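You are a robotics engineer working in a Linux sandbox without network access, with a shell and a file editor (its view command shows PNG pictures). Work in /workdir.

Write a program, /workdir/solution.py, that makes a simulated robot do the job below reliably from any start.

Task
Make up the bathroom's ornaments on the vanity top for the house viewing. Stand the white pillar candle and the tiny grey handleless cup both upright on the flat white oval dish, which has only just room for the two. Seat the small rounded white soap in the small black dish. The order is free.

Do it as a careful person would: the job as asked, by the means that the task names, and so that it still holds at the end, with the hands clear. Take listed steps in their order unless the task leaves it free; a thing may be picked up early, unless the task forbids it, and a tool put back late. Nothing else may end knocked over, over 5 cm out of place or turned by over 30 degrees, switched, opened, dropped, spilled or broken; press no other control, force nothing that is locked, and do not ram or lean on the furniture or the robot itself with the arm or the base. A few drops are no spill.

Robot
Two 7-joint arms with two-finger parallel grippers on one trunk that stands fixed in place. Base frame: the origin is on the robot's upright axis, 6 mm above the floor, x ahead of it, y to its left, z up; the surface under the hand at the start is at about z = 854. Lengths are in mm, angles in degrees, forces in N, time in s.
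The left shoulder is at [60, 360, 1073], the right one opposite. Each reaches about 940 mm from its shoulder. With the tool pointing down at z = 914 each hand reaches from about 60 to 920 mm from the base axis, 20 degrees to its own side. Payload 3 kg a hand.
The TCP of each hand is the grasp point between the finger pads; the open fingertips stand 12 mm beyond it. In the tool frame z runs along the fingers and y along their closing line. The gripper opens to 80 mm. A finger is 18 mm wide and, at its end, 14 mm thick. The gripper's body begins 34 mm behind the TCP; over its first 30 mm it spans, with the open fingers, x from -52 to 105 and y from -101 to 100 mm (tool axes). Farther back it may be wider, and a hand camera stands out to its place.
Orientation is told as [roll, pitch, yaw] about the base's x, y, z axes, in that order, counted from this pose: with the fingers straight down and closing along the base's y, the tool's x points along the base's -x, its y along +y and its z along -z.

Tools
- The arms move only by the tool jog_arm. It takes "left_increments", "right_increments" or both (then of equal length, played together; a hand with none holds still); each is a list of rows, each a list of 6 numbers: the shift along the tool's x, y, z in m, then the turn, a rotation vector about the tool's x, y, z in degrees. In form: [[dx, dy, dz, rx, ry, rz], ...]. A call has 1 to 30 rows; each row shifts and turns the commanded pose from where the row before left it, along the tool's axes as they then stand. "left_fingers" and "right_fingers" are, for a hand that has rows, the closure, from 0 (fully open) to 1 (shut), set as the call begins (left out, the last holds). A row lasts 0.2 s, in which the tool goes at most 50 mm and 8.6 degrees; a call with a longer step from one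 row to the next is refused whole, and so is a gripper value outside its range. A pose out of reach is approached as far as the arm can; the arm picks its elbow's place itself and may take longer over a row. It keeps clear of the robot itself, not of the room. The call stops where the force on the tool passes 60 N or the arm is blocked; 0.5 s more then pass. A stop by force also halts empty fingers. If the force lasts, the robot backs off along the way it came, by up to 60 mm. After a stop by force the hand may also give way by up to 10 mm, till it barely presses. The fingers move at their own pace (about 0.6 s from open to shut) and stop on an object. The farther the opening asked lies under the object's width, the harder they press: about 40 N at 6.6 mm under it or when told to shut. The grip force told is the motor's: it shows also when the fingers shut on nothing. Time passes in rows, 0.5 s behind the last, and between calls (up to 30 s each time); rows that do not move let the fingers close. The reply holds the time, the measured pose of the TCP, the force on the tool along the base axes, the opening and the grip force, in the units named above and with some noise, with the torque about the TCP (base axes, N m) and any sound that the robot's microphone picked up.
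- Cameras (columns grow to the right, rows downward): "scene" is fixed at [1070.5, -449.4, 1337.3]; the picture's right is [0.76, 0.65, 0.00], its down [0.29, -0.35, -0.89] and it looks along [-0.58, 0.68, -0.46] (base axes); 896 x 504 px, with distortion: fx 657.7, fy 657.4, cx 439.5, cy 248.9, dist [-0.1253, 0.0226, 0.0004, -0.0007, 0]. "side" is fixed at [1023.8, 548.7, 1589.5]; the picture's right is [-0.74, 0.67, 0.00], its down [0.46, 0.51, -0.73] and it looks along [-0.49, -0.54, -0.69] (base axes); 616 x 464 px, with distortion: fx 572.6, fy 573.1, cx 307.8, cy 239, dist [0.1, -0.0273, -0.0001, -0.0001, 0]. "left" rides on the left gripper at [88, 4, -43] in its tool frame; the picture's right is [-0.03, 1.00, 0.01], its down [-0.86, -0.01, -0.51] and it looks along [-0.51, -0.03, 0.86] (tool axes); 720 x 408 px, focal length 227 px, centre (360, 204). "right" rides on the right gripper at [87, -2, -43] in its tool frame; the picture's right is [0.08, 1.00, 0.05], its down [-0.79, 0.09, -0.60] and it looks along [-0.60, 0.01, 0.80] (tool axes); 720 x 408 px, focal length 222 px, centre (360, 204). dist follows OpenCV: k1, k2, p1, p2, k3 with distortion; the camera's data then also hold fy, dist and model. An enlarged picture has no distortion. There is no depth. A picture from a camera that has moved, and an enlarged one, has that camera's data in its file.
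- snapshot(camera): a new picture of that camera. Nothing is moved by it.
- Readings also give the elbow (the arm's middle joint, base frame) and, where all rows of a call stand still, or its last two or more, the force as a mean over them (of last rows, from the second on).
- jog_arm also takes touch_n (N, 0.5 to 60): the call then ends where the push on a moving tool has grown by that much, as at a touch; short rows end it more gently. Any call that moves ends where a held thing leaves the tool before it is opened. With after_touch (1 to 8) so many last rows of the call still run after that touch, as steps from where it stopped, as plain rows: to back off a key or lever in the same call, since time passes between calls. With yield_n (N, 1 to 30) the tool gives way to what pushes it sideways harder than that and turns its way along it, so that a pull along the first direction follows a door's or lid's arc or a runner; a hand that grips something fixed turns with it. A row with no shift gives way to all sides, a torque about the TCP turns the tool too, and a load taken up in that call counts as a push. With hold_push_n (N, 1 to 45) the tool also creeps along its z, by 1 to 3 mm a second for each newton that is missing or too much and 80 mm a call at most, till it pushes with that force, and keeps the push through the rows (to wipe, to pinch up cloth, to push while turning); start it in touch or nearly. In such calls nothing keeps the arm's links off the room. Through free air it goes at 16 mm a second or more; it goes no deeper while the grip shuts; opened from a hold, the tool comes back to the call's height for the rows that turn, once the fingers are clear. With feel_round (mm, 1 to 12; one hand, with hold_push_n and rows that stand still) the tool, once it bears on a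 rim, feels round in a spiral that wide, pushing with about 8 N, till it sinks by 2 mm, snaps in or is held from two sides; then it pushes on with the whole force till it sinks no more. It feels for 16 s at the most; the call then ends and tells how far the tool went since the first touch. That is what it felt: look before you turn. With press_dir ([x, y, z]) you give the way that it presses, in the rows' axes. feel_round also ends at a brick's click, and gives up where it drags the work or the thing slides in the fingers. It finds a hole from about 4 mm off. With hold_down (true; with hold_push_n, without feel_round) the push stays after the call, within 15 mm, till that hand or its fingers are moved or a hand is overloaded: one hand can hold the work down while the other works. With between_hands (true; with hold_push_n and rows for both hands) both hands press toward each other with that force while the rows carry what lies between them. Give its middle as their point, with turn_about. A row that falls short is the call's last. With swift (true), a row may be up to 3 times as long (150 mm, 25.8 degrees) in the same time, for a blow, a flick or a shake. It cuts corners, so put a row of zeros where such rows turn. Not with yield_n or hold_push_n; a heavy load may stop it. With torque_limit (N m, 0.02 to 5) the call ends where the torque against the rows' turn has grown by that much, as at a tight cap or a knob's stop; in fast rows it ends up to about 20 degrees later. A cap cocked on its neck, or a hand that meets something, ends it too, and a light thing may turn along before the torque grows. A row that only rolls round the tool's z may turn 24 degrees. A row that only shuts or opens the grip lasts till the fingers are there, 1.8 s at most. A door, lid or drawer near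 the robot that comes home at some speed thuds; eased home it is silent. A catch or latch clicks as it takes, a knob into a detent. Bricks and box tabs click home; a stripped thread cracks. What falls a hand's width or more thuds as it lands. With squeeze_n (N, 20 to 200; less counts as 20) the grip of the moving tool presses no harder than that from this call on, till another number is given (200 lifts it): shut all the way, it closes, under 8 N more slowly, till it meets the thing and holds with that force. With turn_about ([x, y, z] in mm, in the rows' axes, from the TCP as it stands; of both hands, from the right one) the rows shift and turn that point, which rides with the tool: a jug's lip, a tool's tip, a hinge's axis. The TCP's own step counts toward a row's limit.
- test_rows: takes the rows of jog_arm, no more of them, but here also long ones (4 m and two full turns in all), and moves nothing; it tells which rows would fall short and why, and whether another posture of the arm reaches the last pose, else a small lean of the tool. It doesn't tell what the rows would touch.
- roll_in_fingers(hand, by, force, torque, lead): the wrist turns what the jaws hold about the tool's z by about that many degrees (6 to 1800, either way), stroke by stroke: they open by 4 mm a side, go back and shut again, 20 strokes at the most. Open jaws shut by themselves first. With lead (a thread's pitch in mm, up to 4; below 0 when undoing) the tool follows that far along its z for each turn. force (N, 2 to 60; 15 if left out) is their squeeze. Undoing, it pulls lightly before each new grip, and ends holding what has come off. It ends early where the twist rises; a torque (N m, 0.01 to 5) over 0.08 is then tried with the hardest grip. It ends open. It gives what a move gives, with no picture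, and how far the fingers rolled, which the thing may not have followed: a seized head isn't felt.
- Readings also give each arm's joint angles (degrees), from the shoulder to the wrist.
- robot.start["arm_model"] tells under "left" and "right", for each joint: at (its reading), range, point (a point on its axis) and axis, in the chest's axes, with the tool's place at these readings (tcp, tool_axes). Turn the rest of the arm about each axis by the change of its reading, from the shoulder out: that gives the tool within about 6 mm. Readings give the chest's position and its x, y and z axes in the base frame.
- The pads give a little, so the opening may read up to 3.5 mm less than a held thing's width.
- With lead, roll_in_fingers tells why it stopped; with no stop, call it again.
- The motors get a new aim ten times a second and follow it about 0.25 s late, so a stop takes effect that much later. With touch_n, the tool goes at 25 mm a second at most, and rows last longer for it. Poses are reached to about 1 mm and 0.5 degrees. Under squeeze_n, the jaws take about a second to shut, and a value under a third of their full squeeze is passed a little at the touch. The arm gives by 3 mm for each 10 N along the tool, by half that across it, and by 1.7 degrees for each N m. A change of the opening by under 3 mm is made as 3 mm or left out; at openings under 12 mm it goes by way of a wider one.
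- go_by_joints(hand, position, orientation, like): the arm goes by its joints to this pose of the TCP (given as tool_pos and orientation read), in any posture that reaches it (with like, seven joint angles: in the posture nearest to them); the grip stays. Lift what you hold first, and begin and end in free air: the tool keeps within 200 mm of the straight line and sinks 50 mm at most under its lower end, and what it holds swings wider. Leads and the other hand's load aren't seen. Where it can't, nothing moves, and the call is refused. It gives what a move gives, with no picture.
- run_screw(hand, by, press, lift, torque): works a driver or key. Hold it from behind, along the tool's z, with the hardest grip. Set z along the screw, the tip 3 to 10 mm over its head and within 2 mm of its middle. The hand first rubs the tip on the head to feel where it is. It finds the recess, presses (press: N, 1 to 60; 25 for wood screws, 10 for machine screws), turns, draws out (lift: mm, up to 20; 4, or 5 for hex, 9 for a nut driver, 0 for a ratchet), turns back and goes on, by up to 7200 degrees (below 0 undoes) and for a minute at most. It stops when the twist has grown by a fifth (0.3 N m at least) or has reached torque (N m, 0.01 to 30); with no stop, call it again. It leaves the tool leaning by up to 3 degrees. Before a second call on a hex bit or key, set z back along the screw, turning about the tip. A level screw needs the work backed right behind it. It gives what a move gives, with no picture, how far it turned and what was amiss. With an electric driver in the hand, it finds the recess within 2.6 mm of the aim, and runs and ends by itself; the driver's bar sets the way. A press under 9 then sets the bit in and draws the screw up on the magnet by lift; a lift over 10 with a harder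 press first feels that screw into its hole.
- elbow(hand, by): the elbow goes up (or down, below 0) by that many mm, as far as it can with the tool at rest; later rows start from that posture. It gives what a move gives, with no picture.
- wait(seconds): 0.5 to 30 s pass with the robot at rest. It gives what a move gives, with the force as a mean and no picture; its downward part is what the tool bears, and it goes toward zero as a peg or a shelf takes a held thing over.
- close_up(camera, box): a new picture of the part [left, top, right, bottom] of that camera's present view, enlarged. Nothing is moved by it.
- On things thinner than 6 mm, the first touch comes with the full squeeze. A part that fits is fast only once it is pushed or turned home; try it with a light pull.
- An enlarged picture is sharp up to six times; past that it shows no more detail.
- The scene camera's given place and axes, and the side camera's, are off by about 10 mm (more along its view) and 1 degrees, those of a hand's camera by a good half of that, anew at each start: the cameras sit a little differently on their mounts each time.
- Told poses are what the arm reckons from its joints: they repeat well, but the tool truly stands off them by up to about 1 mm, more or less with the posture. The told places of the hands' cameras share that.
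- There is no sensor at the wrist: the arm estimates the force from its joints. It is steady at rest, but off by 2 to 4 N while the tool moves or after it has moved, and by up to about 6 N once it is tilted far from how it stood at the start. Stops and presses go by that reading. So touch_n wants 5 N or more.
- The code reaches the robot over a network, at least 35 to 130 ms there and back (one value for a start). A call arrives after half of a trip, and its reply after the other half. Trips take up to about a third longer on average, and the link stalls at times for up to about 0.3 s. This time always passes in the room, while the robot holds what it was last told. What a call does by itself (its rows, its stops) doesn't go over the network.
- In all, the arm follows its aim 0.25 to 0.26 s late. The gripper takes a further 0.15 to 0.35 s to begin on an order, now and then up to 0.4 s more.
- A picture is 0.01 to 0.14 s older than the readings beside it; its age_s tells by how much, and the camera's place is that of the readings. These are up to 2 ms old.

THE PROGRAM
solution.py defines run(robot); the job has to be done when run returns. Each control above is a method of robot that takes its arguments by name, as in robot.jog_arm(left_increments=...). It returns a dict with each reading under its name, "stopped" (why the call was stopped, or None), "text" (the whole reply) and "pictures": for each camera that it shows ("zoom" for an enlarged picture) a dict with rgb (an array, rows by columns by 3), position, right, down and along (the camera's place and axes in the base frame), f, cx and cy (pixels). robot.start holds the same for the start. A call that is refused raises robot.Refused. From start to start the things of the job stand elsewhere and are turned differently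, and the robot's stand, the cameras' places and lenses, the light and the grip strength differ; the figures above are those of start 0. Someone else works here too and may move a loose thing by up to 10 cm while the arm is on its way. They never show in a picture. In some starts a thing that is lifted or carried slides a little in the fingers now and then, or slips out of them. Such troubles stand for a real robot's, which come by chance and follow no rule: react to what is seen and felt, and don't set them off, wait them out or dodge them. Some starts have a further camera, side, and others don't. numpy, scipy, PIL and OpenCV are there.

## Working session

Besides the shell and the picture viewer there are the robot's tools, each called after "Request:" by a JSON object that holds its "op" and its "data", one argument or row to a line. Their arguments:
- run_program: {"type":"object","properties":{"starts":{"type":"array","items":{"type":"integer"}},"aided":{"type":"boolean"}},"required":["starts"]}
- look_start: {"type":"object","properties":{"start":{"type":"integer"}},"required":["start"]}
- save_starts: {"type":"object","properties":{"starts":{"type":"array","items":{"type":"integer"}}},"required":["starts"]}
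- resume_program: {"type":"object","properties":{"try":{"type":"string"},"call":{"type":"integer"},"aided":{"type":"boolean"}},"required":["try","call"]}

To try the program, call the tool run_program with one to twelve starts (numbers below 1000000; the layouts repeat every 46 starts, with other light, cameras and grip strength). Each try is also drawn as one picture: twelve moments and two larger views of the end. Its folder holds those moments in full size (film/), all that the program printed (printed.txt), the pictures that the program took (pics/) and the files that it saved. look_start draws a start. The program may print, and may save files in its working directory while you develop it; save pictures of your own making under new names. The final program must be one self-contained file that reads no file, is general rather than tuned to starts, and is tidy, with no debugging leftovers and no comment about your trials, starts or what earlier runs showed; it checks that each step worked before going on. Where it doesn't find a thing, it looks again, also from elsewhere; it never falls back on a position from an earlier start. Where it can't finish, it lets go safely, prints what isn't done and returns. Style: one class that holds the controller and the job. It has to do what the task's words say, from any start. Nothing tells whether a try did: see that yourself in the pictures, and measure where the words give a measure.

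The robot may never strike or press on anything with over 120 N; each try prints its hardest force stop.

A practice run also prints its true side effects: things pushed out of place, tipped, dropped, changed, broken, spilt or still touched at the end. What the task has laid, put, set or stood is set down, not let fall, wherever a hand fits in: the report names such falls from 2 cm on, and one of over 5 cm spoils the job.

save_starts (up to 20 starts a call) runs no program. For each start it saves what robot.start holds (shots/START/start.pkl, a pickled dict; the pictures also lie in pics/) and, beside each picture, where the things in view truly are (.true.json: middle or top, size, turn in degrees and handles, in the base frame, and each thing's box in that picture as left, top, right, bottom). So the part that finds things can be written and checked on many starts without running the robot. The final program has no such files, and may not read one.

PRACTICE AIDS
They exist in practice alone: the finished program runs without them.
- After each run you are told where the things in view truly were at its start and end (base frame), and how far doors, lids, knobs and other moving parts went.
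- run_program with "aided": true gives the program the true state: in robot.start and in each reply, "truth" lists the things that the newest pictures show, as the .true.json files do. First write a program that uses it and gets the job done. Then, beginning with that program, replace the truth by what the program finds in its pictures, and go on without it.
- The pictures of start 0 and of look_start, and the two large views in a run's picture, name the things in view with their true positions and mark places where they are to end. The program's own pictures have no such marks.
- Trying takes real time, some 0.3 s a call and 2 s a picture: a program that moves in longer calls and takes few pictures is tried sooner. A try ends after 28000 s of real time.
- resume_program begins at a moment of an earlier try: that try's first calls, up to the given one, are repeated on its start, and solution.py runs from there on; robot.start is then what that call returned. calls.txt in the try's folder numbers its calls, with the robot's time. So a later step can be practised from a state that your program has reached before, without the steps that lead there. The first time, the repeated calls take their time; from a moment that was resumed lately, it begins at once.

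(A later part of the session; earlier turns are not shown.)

```bash
cd /workdir && cat dev/build.sh && wc src/*.py && cat src/a_head.py src/b_move.py
```

```text
#!/bin/bash
cd /workdir; cat src/a_head.py src/b_move.py src/c_see.py src/d_job.py > dev/sol.py
if [ "$1" = final ]; then cp dev/sol.py solution.py; else cat dev/sol.py dev/harness.py $1 > solution.py; fi
python3 -m py_compile solution.py
  203  1296  8477 src/a_head.py
  202  1081  9905 src/b_move.py
  384  2594 22468 src/c_see.py
  480  2703 25093 src/d_job.py
 1269  7674 65943 total
"""Stand the candle and the cup on the oval dish and seat the soap in the black dish.

The vanity top is finely speckled and the ornaments are smooth. Matching the speckle between
pictures calibrates the hand cameras and tells where each of them sees bare top. That gives the
outlines of the ornaments and a height map of everything else, in which the moves are planned.

A tool pose is [x, y, z, yaw, tilt] in mm and degrees; the tilt is about the fingers' closing
line and lifts the camera's side of the hand.
"""
from contextlib import suppress
from itertools import combinations, permutations, product
from types import SimpleNamespace

import cv2
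import numpy as np
from scipy import ndimage
from scipy.spatial.transform import Rotation

SIDE = {"left": 1, "right": -1}
UP = np.array([0.0, 0.0, 1.0])
BASE = (np.zeros(3), np.eye(3))
TOOL_DOWN = np.diag([-1.0, 1.0, -1.0])

# The map of the top has 1 mm cells, rows along x and columns along y.
MAP_ORIGIN = np.array([380.0, -700.0])
MAP_SHAPE = (760, 1400)
VOXEL = 4
TALLEST = 272
LAYERS = (0.0, 6.0)  # heights of the bare top and of a cloth that lies on it

# Nominal shapes: rings of (height, half length, half width), and how square the rings are.
SHAPES = {
    "oval dish": ([(0, 45, 20), (11, 60, 35)], 2.8),
    "black dish": ([(0, 28, 25.5), (4, 31, 28.5), (11, 33.5, 31)], 3.0),
    "candle": ([(0, 23.5, 23.5), (2, 24.7, 24.7), (66, 24.7, 24.7), (72, 22.5, 22.5)], 2.0),
    "cup": ([(0, 16.5, 16.5), (3, 18.3, 18.3), (52, 20.8, 20.8)], 2.0),
    "soap": ([(0, 13.3, 11.3), (5, 21.5, 17.9), (12, 24.9, 21.1), (19, 25.6, 21.8),
              (27, 24.3, 20.8), (33, 20, 17.4), (37, 8, 7)], 2.4),
}

# Poses from which the right hand surveys the top: x, y, yaw, tilt. The left one mirrors them.
SURVEY = [[(520, -450, 0, 0), (520, -270, 0, -10), (520, -90, 0, 0)],
          [(640, -120, -70, 0), (690, -290, 10, 5), (660, -430, 90, 0)],
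          [(800, -450, 180, 20), (790, -270, 180, 12), (790, -90, 180, 25)]]
SURVEY_Z = 1175.0
SURVEY_SHIFTS = (0, 45, -30)
PARK = (380, 470)
NOMINAL_TOP = 858.0

# Ways in which a fit may change a thing; see VanityJob.fit.
UNMEASURED = np.diag([5, 5, 0, 0, 0, 0.3, 0.04, 0.04])[[0, 1, 5, 6, 7]]
SLIDING = UNMEASURED[:3]
ANYHOW = np.diag([5, 5, 3, 0.1, 0.1, 0.3, 0, 0])[:6]
LEVEL = ANYHOW[[0, 1, 2, 5]]
FIRST_SCORE, KNOWN_SCORE = 1.3, 1.15  # what a match needs, for a new thing and for a known one
UNSEEN_END = -0.6  # a log brightness between that of a plain base and that of a wick or a mouth

HOMES = {"cup": "oval dish", "candle": "oval dish", "soap": "black dish"}
SEATS = {"candle": 0.37, "cup": -0.49, "soap": 0.0}  # along the dish, in its half lengths
PLAY = {"candle": 4.5, "cup": 5.5, "soap": 9.0}  # how far from its seat a thing may end
DISH_FLOOR = 4.0

# For each stance: the grips to try, as shares of the thing's height, and the tilts.
STANDING, LYING, UPSIDE_DOWN = range(3)
GRIP_HEIGHTS = {"candle": ((0.76, 0.86), (0.62,)), "cup": ((0.66, 0.84), (0.68,), (0.36,)),
                "soap": ((0.64, 0.76),)}
TILTS = ((0, 10, -10, 20, -20, 30, -28, 40, 50, 60), (-25, 0, 15, -15, 30, 48, 55), (-25,))
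STANDING_TILTS = (-28, 62)  # beyond these the hand would meet the top before its load does
SAFE_LEAN = 15  # let go at this lean, a thing still settles upright
APPROACH_GAP = 20
RELEASE_GAP = 12
FULL_OPENING = 80
GRIP_LOSS = 16
SQUEEZE = 30
HOVER = 75
LIFT = 35
RELAY_COST = 10
ROUNDS = 16

# A move takes a thing at the grasp pose and stands it on a foot point or lays it at a place pose.
NO_MOVE = SimpleNamespace(cost=np.inf, name=None, hand=None, grasp=None, foot=None, place=None,
                          final=False)

UPPER_ARM, FOREARM, FOREARM_KINK = 326.6, 392.8, 0.212
WRIST_OFFSET, HAND_LENGTH = 88.0, 207.0
STRETCH = 700.0  # the farthest that the wrist is taken from the shoulder
ROLL_RANGE = (-197, 107)

# Balls that cover a finger (outward from its pad, z, radius), the left hand (in the tool's axes)
# and its arm (from the wrist along the forearm, the wrist's hinge, its offset and the tool).
FINGER = [(7, 7, 7), (8, -4, 8), (13, -16, 9), (18, -28, 10)]
HAND_BALLS = np.array(
    [(x, y, -45, 12) for x in (-10, 10) for y in range(-90, 91, 15)]
    + [(0, y, z, 30) for z in (-68, -98) for y in range(-75, 76, 25)]
    + [(-40, y, z, 14) for y in (-10, 10) for z in (-54, -72)]
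    + [(94, 0, -54, 25), (65, 0, -75, 14), (45, 0, -90, 14), (0, 0, -135, 52)]
    + [(x, 62, -125, 30) for x in (-15, 15)], float)
ARM_BALLS = np.array(
    [(0, 0, 88, 20, 55), (0, 0, 88, -30, 55), (0, 0, 44, 0, 55), (0, -10, 0, 0, 60),
     (0, 75, 0, 0, 60), (-60, 85, 0, 0, 50), (-120, 70, 0, 0, 52), (-170, 40, 0, 0, 62),
     (-225, 0, 0, 0, 72), (-290, 0, 0, 0, 75)], float)


def blur(image, sigma):
    return cv2.GaussianBlur(image, (0, 0), sigma)


def disc(radius):
    return cv2.getStructuringElement(cv2.MORPH_ELLIPSE, (2 * radius + 1, 2 * radius + 1))


def unit(vectors):
    return vectors / (np.linalg.norm(vectors, axis=-1, keepdims=True) + 1e-9)


def turn(degrees):
    return Rotation.from_rotvec(degrees, degrees=True).as_matrix()


def changed(record, **fields):
    return SimpleNamespace(**{**vars(record), **fields})


# A thing is a named shape with a foot point, axes, and a scale across and along its own z.

def make_thing(name, foot, axes, scale=(1.0, 1.0)):
    return SimpleNamespace(name=name, foot=np.array(foot, float), axes=axes,
                           scale=np.array(scale), score=0.0)


def extent(thing):
    """Half length, half width and height."""
    return np.max(SHAPES[thing.name][0], axis=0)[[1, 2, 0]] * thing.scale[[0, 0, 1]]


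def middle(thing):
    return thing.foot + thing.axes[:, 2] * extent(thing)[2] / 2


def lean(thing):
    return float(np.degrees(np.arccos(np.clip(thing.axes[2, 2], -1, 1))))


def stance(thing):
    return STANDING if thing.name == "soap" else round(lean(thing) / 90)


def inverted(thing):
    return changed(thing, foot=2 * middle(thing) - thing.foot, axes=thing.axes * (1, -1, -1))


def moved(thing, source, target):
    """The thing, carried along from one frame (position, axes) to another."""
    spin = target[1] @ source[1].T
    return changed(thing, foot=target[0] + spin @ (thing.foot - source[0]), axes=spin @ thing.axes)


def exclude(first, second):
    """Whether two matches cannot both be true."""
    spacing = (35, 0, 55)[("dish" in first.name) + ("dish" in second.name)]
    return first.name == second.name or np.linalg.norm(middle(first) - middle(second)) < spacing


def surface(thing, count=48):
    """Points on the thing's rings."""
    rings, power = SHAPES[thing.name]
    angles = np.arange(count) * 2 * np.pi / count
    ring = np.c_[np.cos(angles), np.sin(angles), np.ones(count)]
    ring[:, :2] /= np.linalg.norm(ring[:, :2], power, axis=1, keepdims=True)
    points = np.vstack([ring * (a, b, z) for z, a, b in rings]) * thing.scale[[0, 0, 1]]
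    return thing.foot + points @ thing.axes.T


def distance_to(thing, points):
    """Signed distance of points from the rounded prism that holds the thing."""
    a, b, height = extent(thing)
    corner = b * (2 / SHAPES[thing.name][1]) ** 0.8
    local = np.abs((points - middle(thing)) @ thing.axes)
    across = np.linalg.norm(np.maximum(local[..., :2] - (a - corner, b - corner), 0), axis=-1)
    across, along = across - corner, local[..., 2] - height / 2
    return (np.hypot(np.maximum(across, 0), np.maximum(along, 0))
            + np.minimum(np.maximum(across, along), 0))


def outline(thing, eye, count=120):
    """Evenly spread points of the thing's silhouette as seen from eye, and outward normals."""
    rays = surface(thing) - eye
    sight = unit(middle(thing) - eye)
    plane = np.linalg.svd(sight[None])[2][1:]
    flat = (rays @ plane.T / (rays @ sight)[:, None]).astype(np.float32)
    hull = cv2.convexHull(flat * 1000, returnPoints=False)[:, 0]
    hull = np.r_[hull, hull[0]]
    arc = np.r_[0, np.cumsum(np.linalg.norm(np.diff(flat[hull], axis=0), axis=1))]
    at = np.interp((np.arange(count) + 0.5) * arc[-1] / count, arc, np.arange(len(hull)))
    first, second = rays[hull[at.astype(int)]], rays[hull[at.astype(int) + 1]]
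    normals = unit(np.cross(first, second))
    normals *= -np.sign(normals @ sight)[:, None]
    return eye + first + (at % 1)[:, None] * (second - first), normals


def covers(thing, eye, points):
    """Which points lie within the thing's silhouette."""
    return ((points - eye) @ outline(thing, eye, 32)[1].T).max(axis=-1) < 2


def frames(poses):
    """The tool's axes at one pose or at many."""
    return Rotation.from_euler("ZY", poses[..., 3:], degrees=True).as_matrix() @ TOOL_DOWN


def raised(poses, by):
    return poses + (0, 0, by, 0, 0)


def steps_between(first, second, stride):
    change = np.subtract(second, first)
    return int(max(np.linalg.norm(change[:3]) / stride, np.linalg.norm(change[3:]) / 7)) + 1


def polyline(corners, stride):
    """Poses along the corners, the first left out, no more than one row's step apart."""
    return np.vstack([np.linspace(a, b, steps_between(a, b, stride) + 1)[1:]
                      for a, b in zip(corners, corners[1:])])


def finger_balls(opening):
    """Balls (x, y, z, radius) that cover the fingers, in the tool's axes."""
    return np.array([(x, side * (opening / 2 + y), z, radius) for side in (-1, 1)
                     for x in (-4, 4) for y, z, radius in FINGER])


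def cheapest(moves):
    return min(moves, key=lambda move: move.cost, default=NO_MOVE)


def shortest_way(costs, start, goal):
    """The cheapest chain of neighbouring nodes through a 3D lattice, or none."""
    offsets = np.array(list(product((-1, 0, 1), repeat=3)))
    lengths = np.linalg.norm(offsets, axis=1)
    total = np.full(costs.shape, np.inf)
    total[goal] = 0
    while True:
        better = costs + ndimage.grey_erosion(total, structure=-lengths.reshape(3, 3, 3))
        if not (better < total).any():
            break
        total = np.minimum(total, better)
    if np.isinf(total[start]):
        return []
    total, nodes = np.pad(total, 1, constant_values=np.inf), [start]
    while nodes[-1] != goal:
        ahead = total[tuple((offsets + nodes[-1] + 1).T)] + np.where(lengths > 0, lengths, np.inf)
        nodes.append(tuple(offsets[ahead.argmin()] + nodes[-1]))
    return nodes


class VanityJob:
    """Sees, plans and moves. A step that fails raises RuntimeError, and the job looks anew."""

    def __init__(self, robot):
        self.robot = robot
        self.readings = robot.start
        self.shoulder = {hand: np.add(robot.start["chest position"], model["point"][0])
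                         for hand, model in robot.start["arm_model"].items()}
        self.top = NOMINAL_TOP
        self.mount = {hand: np.zeros(6) for hand in SIDE}
        self.pattern = None  # for each layer, the weighted sum of textures and the weights
        self.room = None  # for each voxel, the distance from the nearest obstacle
        self.elbow_room = None  # for each cell, the distance from the end of the bare top
        self.once_bare = False  # for each cell, whether a thing can have got there
        self.things = {}
        self.sizes = {}
        self.doubts = dict.fromkeys(SHAPES, 0)  # how often a thing seemed gone but had stayed
        self.hold = None
        self.candle_end = None

    # ---- The arm ----

    def bearing(self, hand, poses):
        away = poses[..., :2] - self.shoulder[hand][:2]
        return np.degrees(np.arctan2(away[..., 1], away[..., 0]))

    def tool(self, hand):
        """The measured position and axes of the tool."""
        axes = Rotation.from_euler("xyz", self.readings[f"{hand}_orientation"], degrees=True)
        return np.array(self.readings[f"{hand}_tool_pos"]), axes.as_matrix() @ TOOL_DOWN

    def pose(self, hand):
        """The measured pose, its yaw counted the way round that the last joint has turned."""
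        position = self.tool(hand)[0]
        _, tilt, yaw = self.readings[f"{hand}_orientation"]
        rough = self.bearing(hand, position) + SIDE[hand] * self.readings[f"{hand}_joint angles"][6]
        return np.r_[position, yaw + 360 * round((rough - yaw) / 360), tilt]

    def posture(self, hand, poses):
        """The arm, elbow up, at each pose: its overreach, whether the wrist can, and its balls."""
        axes = frames(poses)
        along = axes[:, :, 2]
        knuckle = poses[:, :3] - HAND_LENGTH * along
        outward = unit((knuckle - self.shoulder[hand]) * (1, 1, 0))
        for _ in range(6):
            wrist = knuckle - WRIST_OFFSET * outward
            line = unit(wrist - self.shoulder[hand])
            span = np.linalg.norm(wrist - self.shoulder[hand], axis=1, keepdims=True)
            dip = np.arccos(np.clip((span ** 2 + FOREARM ** 2 - UPPER_ARM ** 2)
                                    / (2 * span * FOREARM), -1, 1)) + FOREARM_KINK
            forearm = np.cos(dip) * line - np.sin(dip) * unit(UP - line * line[:, 2:])
            bend = (forearm * along).sum(axis=1, keepdims=True)
            outward = unit(outward + unit(forearm - bend * along))
        hinge = np.cross(outward, along)
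        roll = np.degrees(np.arctan2(-(axes[:, :, 0] * hinge).sum(axis=1),
                                     -(axes[:, :, 0] * outward).sum(axis=1)))
        roll += 360 * np.round((poses[:, 3] - self.bearing(hand, poses) - roll) / 360)
        able = ((ROLL_RANGE[0] < SIDE[hand] * roll) & (SIDE[hand] * roll < ROLL_RANGE[1])
                & (bend[:, 0] < 0.96) & ((hinge * unit(np.cross(UP, line))).sum(axis=1) > 0.3))
        directions = np.stack([forearm, -SIDE[hand] * hinge, outward, along], axis=1)
        return span[:, 0] - STRETCH, able, wrist[:, None] + ARM_BALLS[:, :4] @ directions

    def within_reach(self, hand, path):
        """The path, drawn in toward the shoulder wherever the arm would be overstretched."""
        path = path.copy()
        for _ in range(3):
            excess = np.maximum(self.posture(hand, path)[0], 0)
            path[:, :2] -= excess[:, None] * unit(path[:, :2] - self.shoulder[hand][:2])
        return path

    def jog(self, paths, **options):
        """Play up to 30 poses for each hand in paths; tell why the call stopped, if it did."""
        for hand, path in paths.items():
            position, axes = self.tool(hand)
            rows = []
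            for pose, goal in zip(path, frames(path)):
                spin = Rotation.from_matrix(axes.T @ goal).as_rotvec(degrees=True)
                rows.append(np.r_[(pose[:3] - position) @ axes / 1000, spin].tolist())
                position, axes = pose[:3], goal
            options[f"{hand}_increments"] = rows
        try:
            self.readings = self.robot.jog_arm(**options)
        except self.robot.Refused as refusal:
            raise RuntimeError(f"a move was refused: {refusal}") from refusal
        return self.readings["stopped"]

    def follow(self, paths, rest=2, **options):
        """Go along paths of equal length, and check the arrival and the grip."""
        paths = {hand: np.vstack([path] + [path[-1]] * rest) for hand, path in paths.items()}
        for first in range(0, max(map(len, paths.values())), 30):
            part = {hand: path[first:first + 30] for hand, path in paths.items()}
            stopped = self.jog(part, **options)
            self.check_grip()
            for hand, path in part.items():
                miss = self.pose(hand) - path[-1]
                if np.linalg.norm(miss[:3]) > 6 or np.abs(miss[3:]).max() > 3:
                    raise RuntimeError(f"the {hand} hand fell short: {stopped}")

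    def go(self, hand, pose, stride=25, **options):
        self.follow({hand: polyline([self.pose(hand), pose], stride)}, **options)

    def set_fingers(self, hand, opening):
        self.jog({hand: np.tile(self.pose(hand), (5, 1))}, squeeze_n=SQUEEZE,
                 **{f"{hand}_fingers": float(np.clip(1 - opening / FULL_OPENING, 0, 1))})
        for _ in range(4):
            arrived = abs(self.opening(hand) - min(opening, FULL_OPENING)) < 3.2
            if arrived or (opening == 0 and self.readings[f"{hand}_grip_force"] > 10):
                break
            self.readings = self.robot.wait(seconds=0.5)

    def opening(self, hand):
        return self.readings[f"{hand}_finger_gap"]

    def check_grip(self):
        """On a slip, open at once: the closing fingers might catch the thing by its rim."""
        if self.hold and ("left the tool" in (self.readings["stopped"] or "")
                          or self.opening(self.hold.hand) < self.hold.width - GRIP_LOSS):
            hold, self.hold = self.hold, None
            self.set_fingers(hold.hand, hold.width + RELEASE_GAP)
            raise RuntimeError(f"the {hold.thing.name} slipped out of the fingers")

    def untwist(self, hand):
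        """Undo the twist that the upper arm gathers at work, which swings the elbow outward."""
        pose, joints = self.pose(hand), self.readings[f"{hand}_joint angles"]
        if abs(joints[2]) > 25:
            bearing = self.bearing(hand, pose)
            like = np.r_[bearing, joints[1] * np.cos(np.radians(joints[2])), 0, joints[3], 0,
                         joints[5], SIDE[hand] * (pose[3] - bearing)]
            with suppress(self.robot.Refused):
                self.readings = self.robot.go_by_joints(
                    hand=hand, position=pose[:3].tolist(), like=like.tolist(),
                    orientation=self.readings[f"{hand}_orientation"])

    def glide(self, goals, rest=2):
        """Take empty hands up, and then above everything to their goals."""
        for hand in goals:
            pose = self.pose(hand)
            if pose[2] < SURVEY_Z - 10:
                high = self.within_reach(hand, raised(pose, SURVEY_Z - pose[2])[None])[0]
                self.follow({hand: self.within_reach(hand, polyline([pose, high], 30))}, 0)
            self.untwist(hand)
        count = max(steps_between(self.pose(hand), goal, 35) for hand, goal in goals.items())
        self.follow({hand: self.within_reach(hand, np.linspace(self.pose(hand), goal, count + 1)[1:])
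                     for hand, goal in goals.items()}, rest)

    def park(self):
        self.glide({hand: np.array([PARK[0], PARK[1] * side, SURVEY_Z, 0, 0])
                    for hand, side in SIDE.items()}, 0)
        for hand in SIDE:
            self.untwist(hand)
```

```bash
cd /workdir && cat src/c_see.py
```

```text
    # ---- Pictures and the map of the top ----

    def photograph(self, hand, rows=2):
        """A view of the hand's camera, stitched from threefold enlargements."""
        total = np.zeros((396 * rows + 12, 2112, 3), np.float32)
        weight = np.zeros((*total.shape[:2], 1), np.float32)
        fade = np.outer(*(np.minimum(np.minimum(np.arange(n), np.arange(n)[::-1]) + 0.5, 24)
                          for n in (408, 720)))[..., None].astype(np.float32)
        pictures = []
        for top, left in product(range(0, 132 * rows, 132), (232, 0, 464)):
            reply = self.robot.close_up(camera=hand, box=[left + 8, top, left + 248, top + 136])
            pictures.append(reply["pictures"]["zoom"])
            tile = pictures[-1]["rgb"].astype(np.float32) + 1
            part = np.s_[3 * top:3 * top + 408, 3 * left:3 * left + 720]
            shared = weight[part][..., 0] > 0
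            if shared.any():
                tile *= np.median(total[part][shared] / weight[part][shared] / tile[shared], axis=0)
            total[part] += tile * fade
            weight[part] += fade
        first, colour = pictures[0], total / weight
        eye = np.mean([p["position"] for p in pictures], axis=0)
        axes = np.mean([np.c_[p["right"], p["down"], p["along"]] for p in pictures], axis=0)
        lens = np.array([[first["f"], 0, first["cx"] + 695.5], [0, first["f"], first["cy"] - 0.5],
                         [0, 0, 1]])
        view = SimpleNamespace(hand=hand, told=(eye, Rotation.from_matrix(axes).as_matrix()),
                               lens=lens, shade=np.log(colour.mean(axis=2) + 8),
                               colour=np.log(cv2.pyrDown(cv2.pyrDown(colour)) + 8), bare=None)
        self.correct(view, self.mount[hand])
        return view

    @staticmethod
    def correct(view, error):
        """Apply a shift and a turn, in the camera's own axes, to its told place."""
        eye, axes = view.told
        view.eye, view.axes = eye + axes @ error[:3], axes @ turn(error[3:])

    @staticmethod
    def pixels(view, points):
        """Columns and rows of points in a view, and which of them lie in the picture."""
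        rays = (points - view.eye) @ view.axes @ view.lens.T
        at = (rays[..., :2] / np.maximum(rays[..., 2:], 1e-3)).astype(np.float32)
        limit = np.array(view.shade.shape[::-1], np.float32) - 1
        return np.clip(at, 0, limit), ((at > 0) & (at < limit)).all(axis=-1) & (rays[..., 2] > 1)

    def texture(self, view, height=0.0):
        """The view's fine detail laid onto the map at a height, and the cells that it covers."""
        corner = np.r_[MAP_ORIGIN, self.top + height] - view.eye
        warp = view.lens @ view.axes.T @ np.c_[(0, 1, 0), (1, 0, 0), corner]
        shade = blur(view.shade, 0.35 * view.lens[0, 0] / -corner[2])
        flat = cv2.warpPerspective(shade, warp, MAP_SHAPE[::-1],
                                   flags=cv2.INTER_LINEAR | cv2.WARP_INVERSE_MAP)
        rows, columns = np.ogrid[:MAP_SHAPE[0], :MAP_SHAPE[1]]
        ahead = warp[2, 0] * columns + warp[2, 1] * rows + warp[2, 2] > 0
        steep = np.hypot(rows + corner[0], columns + corner[1]) < -2.2 * corner[2]
        covered = cv2.erode(((flat > 1) & ahead & steep).astype(np.uint8), disc(2)) > 0
        detail = np.clip(flat - cv2.medianBlur(cv2.medianBlur(flat, 5), 5), -0.12, 0.06) * covered
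        return (detail - blur(detail, 2.5)) * covered, covered

    def matches(self, first, second, reach, step, half=20):
        """Pairs of points on the top at which two textures show the same patch."""
        pairs = []
        edge = half + reach
        for row, column in product(*(range(edge, n - edge, step) for n in MAP_SHAPE)):
            patch = first[row - half:row + half + 1, column - half:column + half + 1]
            area = second[row - edge:row + edge + 1, column - edge:column + edge + 1]
            if (patch == 0).mean() > 0.1 or second[row, column] == 0:
                continue
            score = cv2.matchTemplate(np.clip(area, -0.03, 0.03) + 1e-3,
                                      np.clip(patch, -0.03, 0.03), cv2.TM_CCORR_NORMED)
            _, best, _, (j, i) = cv2.minMaxLoc(score)
            if best < 0.35 or not (0 < i < 2 * reach and 0 < j < 2 * reach):
                continue
            fine = [(a - c) / (2 * (a - 2 * b + c) - 1e-9)
                    for a, b, c in (score[i - 1:i + 2, j], score[i, j - 1:j + 2])]
            score[max(i - 3, 0):i + 4, max(j - 3, 0):j + 4] = 0
            if score.max() < 0.5 * best:
                point = np.r_[MAP_ORIGIN + (row, column), self.top]
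                pairs.append((point, point + (i + fine[0] - reach, j + fine[1] - reach, 0)))
        return np.reshape(pairs, (-1, 2, 3))

    @staticmethod
    def adjust(gaps, spreads):
        """The unknowns, of the given usual sizes, that close most of the gaps (n by 2, mm)."""
        values = np.zeros(len(spreads))
        for tolerance in (100, 8, 3, 1, 0.5, 0.3, 0.3):
            gap = gaps(values)
            trust = np.repeat(3 / (1 + (gap ** 2).sum(axis=1) / tolerance ** 2), 2)
            slopes = np.array([(gaps(values + step) - gap).ravel() * 1e3 * trust
                               for step in np.eye(len(values)) * 1e-3])
            values -= np.linalg.solve(slopes @ slopes.T + np.diag(spreads ** -2.0),
                                      slopes @ (gap.ravel() * trust) + values / spreads ** 2)
        return values

    def calibrate(self, views, reach):
        """Find the cameras' mounting errors and the top's height from overlapping views."""
        textures = [self.texture(view)[0] for view in views]
        owners, rays = [], []
        for pair in combinations(range(len(views)), 2):
            if np.linalg.norm(views[pair[0]].eye - views[pair[1]].eye) < 450:
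                for points in self.matches(textures[pair[0]], textures[pair[1]], reach, 80):
                    owners.append(pair)
                    rays.append([(p - views[k].eye) @ views[k].axes for k, p in zip(pair, points)])
        if len(rays) < 40:
            raise RuntimeError("the top's pattern cannot be made out")
        owners, rays = np.array(owners), np.array(rays)
        hands = [list(SIDE).index(view.hand) for view in views]

        def gaps(values):
            errors = values[1:].reshape(-1, 6)
            for view, error in zip(views, errors[hands] + errors[2:]):
                self.correct(view, error)
            eyes = np.array([view.eye for view in views])[owners]
            sights = np.einsum("nkij,nkj->nki", np.array([v.axes for v in views])[owners], rays)
            hits = eyes + sights * (self.top + values[0] - eyes[..., 2:]) / sights[..., 2:]
            return hits[:, 0, :2] - hits[:, 1, :2]

        values = self.adjust(gaps, np.r_[30, np.repeat([6, 0.6] * 2 + [0.5, 0.06] * len(views), 3)])
        gaps(values)
        self.top += values[0]
        self.mount = dict(zip(SIDE, values[1:13].reshape(2, 6)))

    def register(self, view):
        """Take the arm's small error of the moment out of a view by matching it to the map."""
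        total, weight = self.pattern[0]
        pairs = self.matches(self.texture(view)[0], total / (weight + 0.2), 6, 30)
        if len(pairs) < 8:
            return
        rays = (pairs[:, 0] - view.eye) @ view.axes

        def gaps(error):
            self.correct(view, self.mount[view.hand] + error)
            return self.shadow(view, view.eye + rays @ view.axes.T) - pairs[:, 1, :2]

        gaps(self.adjust(gaps, np.repeat([0.5, 0.06], 3)))

    def shadow(self, view, points):
        """Where the sight lines through points meet the top."""
        sights = points - view.eye
        drop = np.minimum(sights[..., 2:], -1e-3)
        return view.eye[:2] + sights[..., :2] * (self.top - view.eye[2]) / drop

    def mark_bare(self, views):
        """Mark in each view where it shows the pattern that the others show there too."""
        for layer, height in enumerate(LAYERS):
            textures, covered = zip(*(self.texture(view, height) for view in views))
            window = 3.0 if layer else 2.0
            weights = [c / (1 + (blur(t * t, window) / 0.025 ** 2) ** 2)
                       for t, c in zip(textures, covered)]
            for last in (False, False, False, True):
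                total = self.pattern[layer][0] + sum(w * t for w, t in zip(weights, textures))
                weight = self.pattern[layer][1] + sum(weights)
                if last:
                    break
                for k, own in enumerate(textures):
                    others = (total - weights[k] * own) / (weight - weights[k] + 0.2)
                    likeness = (2 * blur(own * others, window)
                                / (blur(own * own + others * others, window) + 6e-5))
                    weights[k] = np.clip((likeness - 0.2) / 0.4, 0, 1) * covered[k]
            self.pattern[layer] = total, weight
            for view, agreed, cells in zip(views, weights, covered):
                bare = cv2.morphologyEx((blur(agreed, window - 1) > 0.45).astype(np.uint8),
                                        cv2.MORPH_OPEN, disc(14 if layer else 3))
                _, labels, sizes, _ = cv2.connectedComponentsWithStats(bare)
                bare &= sizes[labels, cv2.CC_STAT_AREA] > 400
                if layer:
                    cloth = self.section(view, bare, height, 1, 0)
                    view.bare |= (cv2.morphologyEx(view.bare | cloth, cv2.MORPH_CLOSE, disc(7))
                                  & cv2.dilate(cloth, disc(14)))
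                else:
                    view.bare, view.covered = bare, cells.astype(np.uint8)

    def section(self, view, image, height, cell, way=cv2.WARP_INVERSE_MAP):
        """Carry a map along the view's sight lines from the top up to a height, or back."""
        ratio = 1 / max(1 - height / (view.eye[2] - self.top), 1e-3)
        row, column = (view.eye[:2] - MAP_ORIGIN - (cell - 1) / 2) / cell * (1 - ratio)
        return cv2.warpAffine(image, np.array([[ratio, 0, column], [0, ratio, row]]),
                              image.shape[1::-1], flags=cv2.INTER_LINEAR | way)

    def carve(self, views, ceiling):
        """For each voxel: how many views see bare top through it, and how many look through it."""
        heights = range(0, ceiling, VOXEL)
        counts = np.zeros((len(heights), *(n // VOXEL for n in MAP_SHAPE), 2), np.float32)
        for view in views:
            masks = np.dstack([view.bare & view.covered, view.covered]).astype(np.float32)
            masks = cv2.resize(masks, counts.shape[2:0:-1], interpolation=cv2.INTER_AREA)
            for level, height in enumerate(heights):
                counts[level] += self.section(view, masks, height, VOXEL)
        return counts[..., 0], counts[..., 1]

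    def voxels(self, points):
        """Level, row and column of points, as fractions."""
        return np.roll(points - np.r_[MAP_ORIGIN + (VOXEL - 1) / 2, self.top], 1, axis=-1) / VOXEL

    def cells(self):
        """The points of the top under the voxels."""
        rows, columns = np.mgrid[:MAP_SHAPE[0]:VOXEL, :MAP_SHAPE[1]:VOXEL] + (VOXEL - 1) / 2
        return np.dstack([rows, columns, 0 * rows]) + np.r_[MAP_ORIGIN, self.top]

    def map_obstacles(self, free, seen):
        """Keep the distance from all that stands on the top and is no part of the job."""
        solid = free < 0.55 + 0.08 * seen
        bare = cv2.morphologyEx((free[0] > 1.5).astype(np.uint8), cv2.MORPH_OPEN, disc(4))
        worktop = cv2.fillConvexPoly(np.zeros_like(bare), cv2.convexHull(cv2.findNonZero(bare)), 1)
        others = cv2.erode(worktop, disc(2)) > 0
        for thing in self.things.values():
            own = distance_to(thing, self.cells() + UP * (middle(thing)[2] - self.top)) < 9
            others &= ~own
            bare |= own
        self.elbow_room = cv2.distanceTransform(bare, cv2.DIST_L2, 5) * VOXEL
        self.once_bare |= bare > 0
        levels = np.arange(len(solid) + 16)[:, None, None]
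        heights = (np.cumprod(solid[2:], axis=0).sum(axis=0) * others).astype(np.uint8)
        heights = cv2.morphologyEx(heights, cv2.MORPH_OPEN, disc(1))
        standing = (levels[:len(solid)] < heights + 2) & (heights > 0)
        overhanging = solid & others & (seen > 2.5)
        overhanging &= levels[:len(solid)] < cv2.dilate(heights, disc(14))
        body = ndimage.binary_propagation(standing, mask=standing | overhanging)
        heights = (body * (levels[:len(solid)] + 1)).max(axis=0)
        x, y, _ = np.moveaxis(self.cells(), -1, 0)
        heights[(worktop == 0) & ((x > 700) | (np.abs(y) > 660))] = len(solid)
        self.room = (ndimage.distance_transform_edt(levels >= heights) * VOXEL).astype(np.float32)

    # ---- Finding the things ----

    def profiles(self, thing, view, offsets):
        """Signed edge strength and bareness along lines across the thing's outline in a view."""
        points, normals = outline(thing, view.eye)
        lines = points[:, None] + offsets[:, None] * normals[:, None]
        at, inside = self.pixels(view, lines)
        shade = cv2.remap(view.shade, at, None, cv2.INTER_LINEAR)
        step = offsets[1] - offsets[0]
        slope = ndimage.gaussian_filter(shade, (1.5, 0.35 / step), (0, 1),
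                                        mode=("wrap", "nearest")) / step
        usable = inside[:, np.abs(offsets) < 4].all(axis=1)
        bare, on_top = np.zeros_like(shade), np.zeros_like(usable)
        if view.bare is not None:
            cells = (self.shadow(view, lines) - MAP_ORIGIN)[..., ::-1].astype(np.float32)
            bare = cv2.remap(view.bare, cells, None, cv2.INTER_NEAREST).astype(np.float32)
            on_top = cv2.remap(view.covered, cells, None, cv2.INTER_NEAREST).all(axis=1)
        for other in list(self.things.values()) + ([self.held()] if self.hold else []):
            if other.name != thing.name and np.linalg.norm(other.foot - thing.foot) < 200:
                on_top &= ~covers(other, view.eye, lines[:, -1])
                nearer = (middle(other) - points) @ unit(middle(other) - view.eye) < 0
                if "dish" in thing.name or "dish" not in other.name:
                    usable &= ~(covers(other, view.eye, points) & nearer)
        return SimpleNamespace(points=points, normals=normals, edge=slope / (np.abs(slope) + 0.05),
                               bare=bare, usable=usable, on_top=on_top & usable)

    @staticmethod
    def gather(profiles):
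        """The usable lines of several views' profiles together."""
        return SimpleNamespace(**{key: np.concatenate([vars(part)[key][part.usable] for part in profiles])
                                  for key in vars(profiles[0])})

    def fit(self, thing, views, freedom, widths=(5, 4, 3, 2, 1.3, 0.9, 0.9)):
        """Move a thing onto its outlines.

        Each row of freedom is one way in which it may change, by a usual amount:
        a shift (3), a turn about its middle (3, radians) and a growth (across, along).
        """
        offsets = np.arange(-10, 10.1, 0.25)
        spent = np.zeros(len(freedom))
        for width in widths:
            seen = self.gather([self.profiles(thing, view, offsets) for view in views])
            border = ndimage.gaussian_filter1d(seen.bare, 8, axis=1, order=1, mode="nearest") * 20
            # The white dish's rim is mostly brighter than what lies beyond it; a shadow is not.
            edge = np.maximum(-seen.edge, 0 if thing.name == "oval dish" else seen.edge)
            evidence = np.exp(7 * edge + 2.5 * border * seen.on_top[:, None])
            belief = evidence * np.exp(-0.5 * (offsets / width) ** 2)
            belief /= belief.sum(axis=1, keepdims=True)
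            shift = belief @ offsets
            trust = 0.1 * (belief * edge).sum(axis=1) / (belief @ offsets ** 2 - shift ** 2 + 0.5)
            centre = middle(thing)
            growth = ((seen.points - thing.foot) @ thing.axes) * (seen.normals @ thing.axes)
            slopes = np.c_[seen.normals, np.cross(seen.points - centre, seen.normals),
                           growth[:, :2].sum(axis=1), growth[:, 2]] @ freedom.T
            amount = np.linalg.solve(slopes.T * trust @ slopes + np.eye(len(freedom)),
                                     slopes.T @ (trust * shift) - spent)
            spent += amount
            step = amount @ freedom
            spin = turn(np.degrees(step[3:6]))
            thing = changed(thing, foot=centre + step[:3] + spin @ (thing.foot - centre),
                            axes=spin @ thing.axes, scale=thing.scale * (1 + step[6:]))
        return self.judge(thing, views)

    def judge(self, thing, views):
        """Score a thing: an edge along its outline, bare top outside, none inside, a likely size.

        The worst views are left out, since something else may hide the thing from them.
        """
        offsets = np.arange(-8, 8.1, 0.25)

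        def rate(*profiles):
            seen = self.gather(profiles)
            bare = seen.bare[seen.on_top]
            edges = np.abs(seen.edge[:, np.abs(offsets) <= 1.5]).max(axis=1)
            clear = bare[:, offsets > 5].max(axis=1)
            upper = clear[seen.normals[seen.on_top, 2] > 0.35]
            around = clear.sum() / (len(bare) + 10)
            return (edges.sum() / (len(edges) + 4),
                    (around + (upper.sum() + 5 * around) / (len(upper) + 5)) / 2,
                    bare[:, offsets < -6].mean(axis=1).sum() / (len(bare) + 10))

        profiles = sorted((self.profiles(thing, view, offsets) for view in views),
                          key=lambda part: -sum(rate(part)[:2]))
        showing = sum(part.usable.sum() > 10 for part in profiles)
        edge, outside, _ = rate(*profiles[:int(0.68 * showing) + 1])
        inside = rate(*profiles)[2]
        oddness = np.maximum(np.abs(thing.scale - 1) - (0.04, 0.07), 0).sum()
        sunk = max(self.top - 2 - surface(thing)[:, 2].min(), 0)
        return changed(thing, edge=edge, outside=outside, inside=inside,
                       score=edge + outside - 5 * inside - 2.5 * oddness - 0.06 * sunk)

    def tone(self, thing, views):
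        """Log brightness and tint of the thing's upper face against the bare top around it."""
        crown = np.array(sorted(surface(thing, 12), key=lambda point: point[2])[-12:])
        face = crown + (0.1 if "dish" in thing.name else 0.4) * (crown.mean(axis=0) - crown)
        around = np.r_[middle(thing)[:2], self.top] + (extent(thing)[0] + 25) * turn(
            np.outer(np.arange(0, 360, 15), UP))[:, 0]
        rows, columns = np.clip(around[:, :2] - MAP_ORIGIN, 0, np.subtract(MAP_SHAPE, 1)).astype(int).T
        ratios = []
        for view in views:
            colours = []
            for points in (face, around[view.bare[rows, columns] > 0]):
                at, inside = self.pixels(view, points)
                at = (at[inside] / 4).astype(int)
                colours.append(view.colour[at[:, 1], at[:, 0]])
            if min(map(len, colours)) > 4:
                ratios.append(np.median(colours[0], axis=0) - np.median(colours[1], axis=0))
        ratio = np.median(ratios, axis=0) if ratios else np.zeros(3)
        return ratio.mean(), np.ptp(ratio)

    def darkest(self, thing, views):
        """Log brightness of the darkest spot on the end that should have the wick or the mouth."""
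        end = thing.foot + 0.96 * extent(thing)[2] * thing.axes[:, 2]
        patch = end + np.mgrid[-6:6:0.5, -6:6:0.5, -2:3:2].reshape(3, -1).T @ thing.axes.T
        shades = [UNSEEN_END]
        for view in views:
            at, inside = self.pixels(view, patch)
            if inside.all() and unit(view.eye - end) @ thing.axes[:, 2] > 0.3:
                columns, rows = at.astype(int).T
                shades.append(view.shade[rows, columns].min() - np.percentile(view.shade[::9, ::9], 70))
        return np.median(shades)

    def contrast(self, thing, shifts, views):
        """How well the thing's outlines part light from dark, for each of many shifts of it."""
        total, count = 0, 1
        for view in views:
            points, normals = outline(thing, view.eye, 32)
            at, inside = self.pixels(view, points + shifts[..., None, None, :]
                                     + np.multiply.outer((-2.5, 2.5), normals))
            columns, rows = np.moveaxis(at / 4, -1, 0).astype(int)
            step = np.ptp(view.colour[rows, columns, 1], axis=-2) * inside.all(axis=-2)
            total += (step / (step + 0.1)).sum(axis=-1)
            count += inside.all(axis=-2).sum(axis=-1)
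        return total / count

    def candidates(self, models, views, share, allowed):
        """The likeliest places for one of the models, given the share of the views that see
        through each voxel: none should within it, and many round it."""
        share, cells = np.pad(share, ((0, 0), (20, 20), (20, 20))), self.cells()
        scores = np.zeros((len(models), *allowed.shape), np.float32)
        for model, score in zip(models, scores):
            skin = surface(model, 12)
            away = unit(skin - middle(model))
            for points, worth in ((skin + 9 * away, 1), (skin - 6 * away, -2),
                                  ((skin + 2 * middle(model)) / 3, -2)):
                for row, column, level in np.round(points / VOXEL).astype(int) + (20, 20, 0):
                    score += worth / len(skin) * share[max(level, 0), row:row + score.shape[0],
                                                       column:column + score.shape[1]]
        scores *= allowed
        best, found = scores.max(axis=0), []
        peaks = np.argwhere((best == ndimage.maximum_filter(best, 9)) & (best > 0.1))
        for row, column in sorted(map(tuple, peaks), key=lambda peak: -best[peak])[:4]:
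            near = np.s_[max(row - 5, 0):row + 6, max(column - 5, 0):column + 6]
            shifts = cells[near].reshape(-1, 3) - cells[row, column]
            placed = [changed(model, foot=model.foot + cells[row, column]) for model in models]
            worth = np.array([score[near].ravel() + 3 * self.contrast(thing, shifts, views)
                              for thing, score in zip(placed, scores)])
            which, where = np.unravel_index(worth.argmax(), worth.shape)
            found += [placed[scores[:, row, column].argmax()],
                      changed(placed[which], foot=placed[which].foot + shifts[where])]
        return found
```

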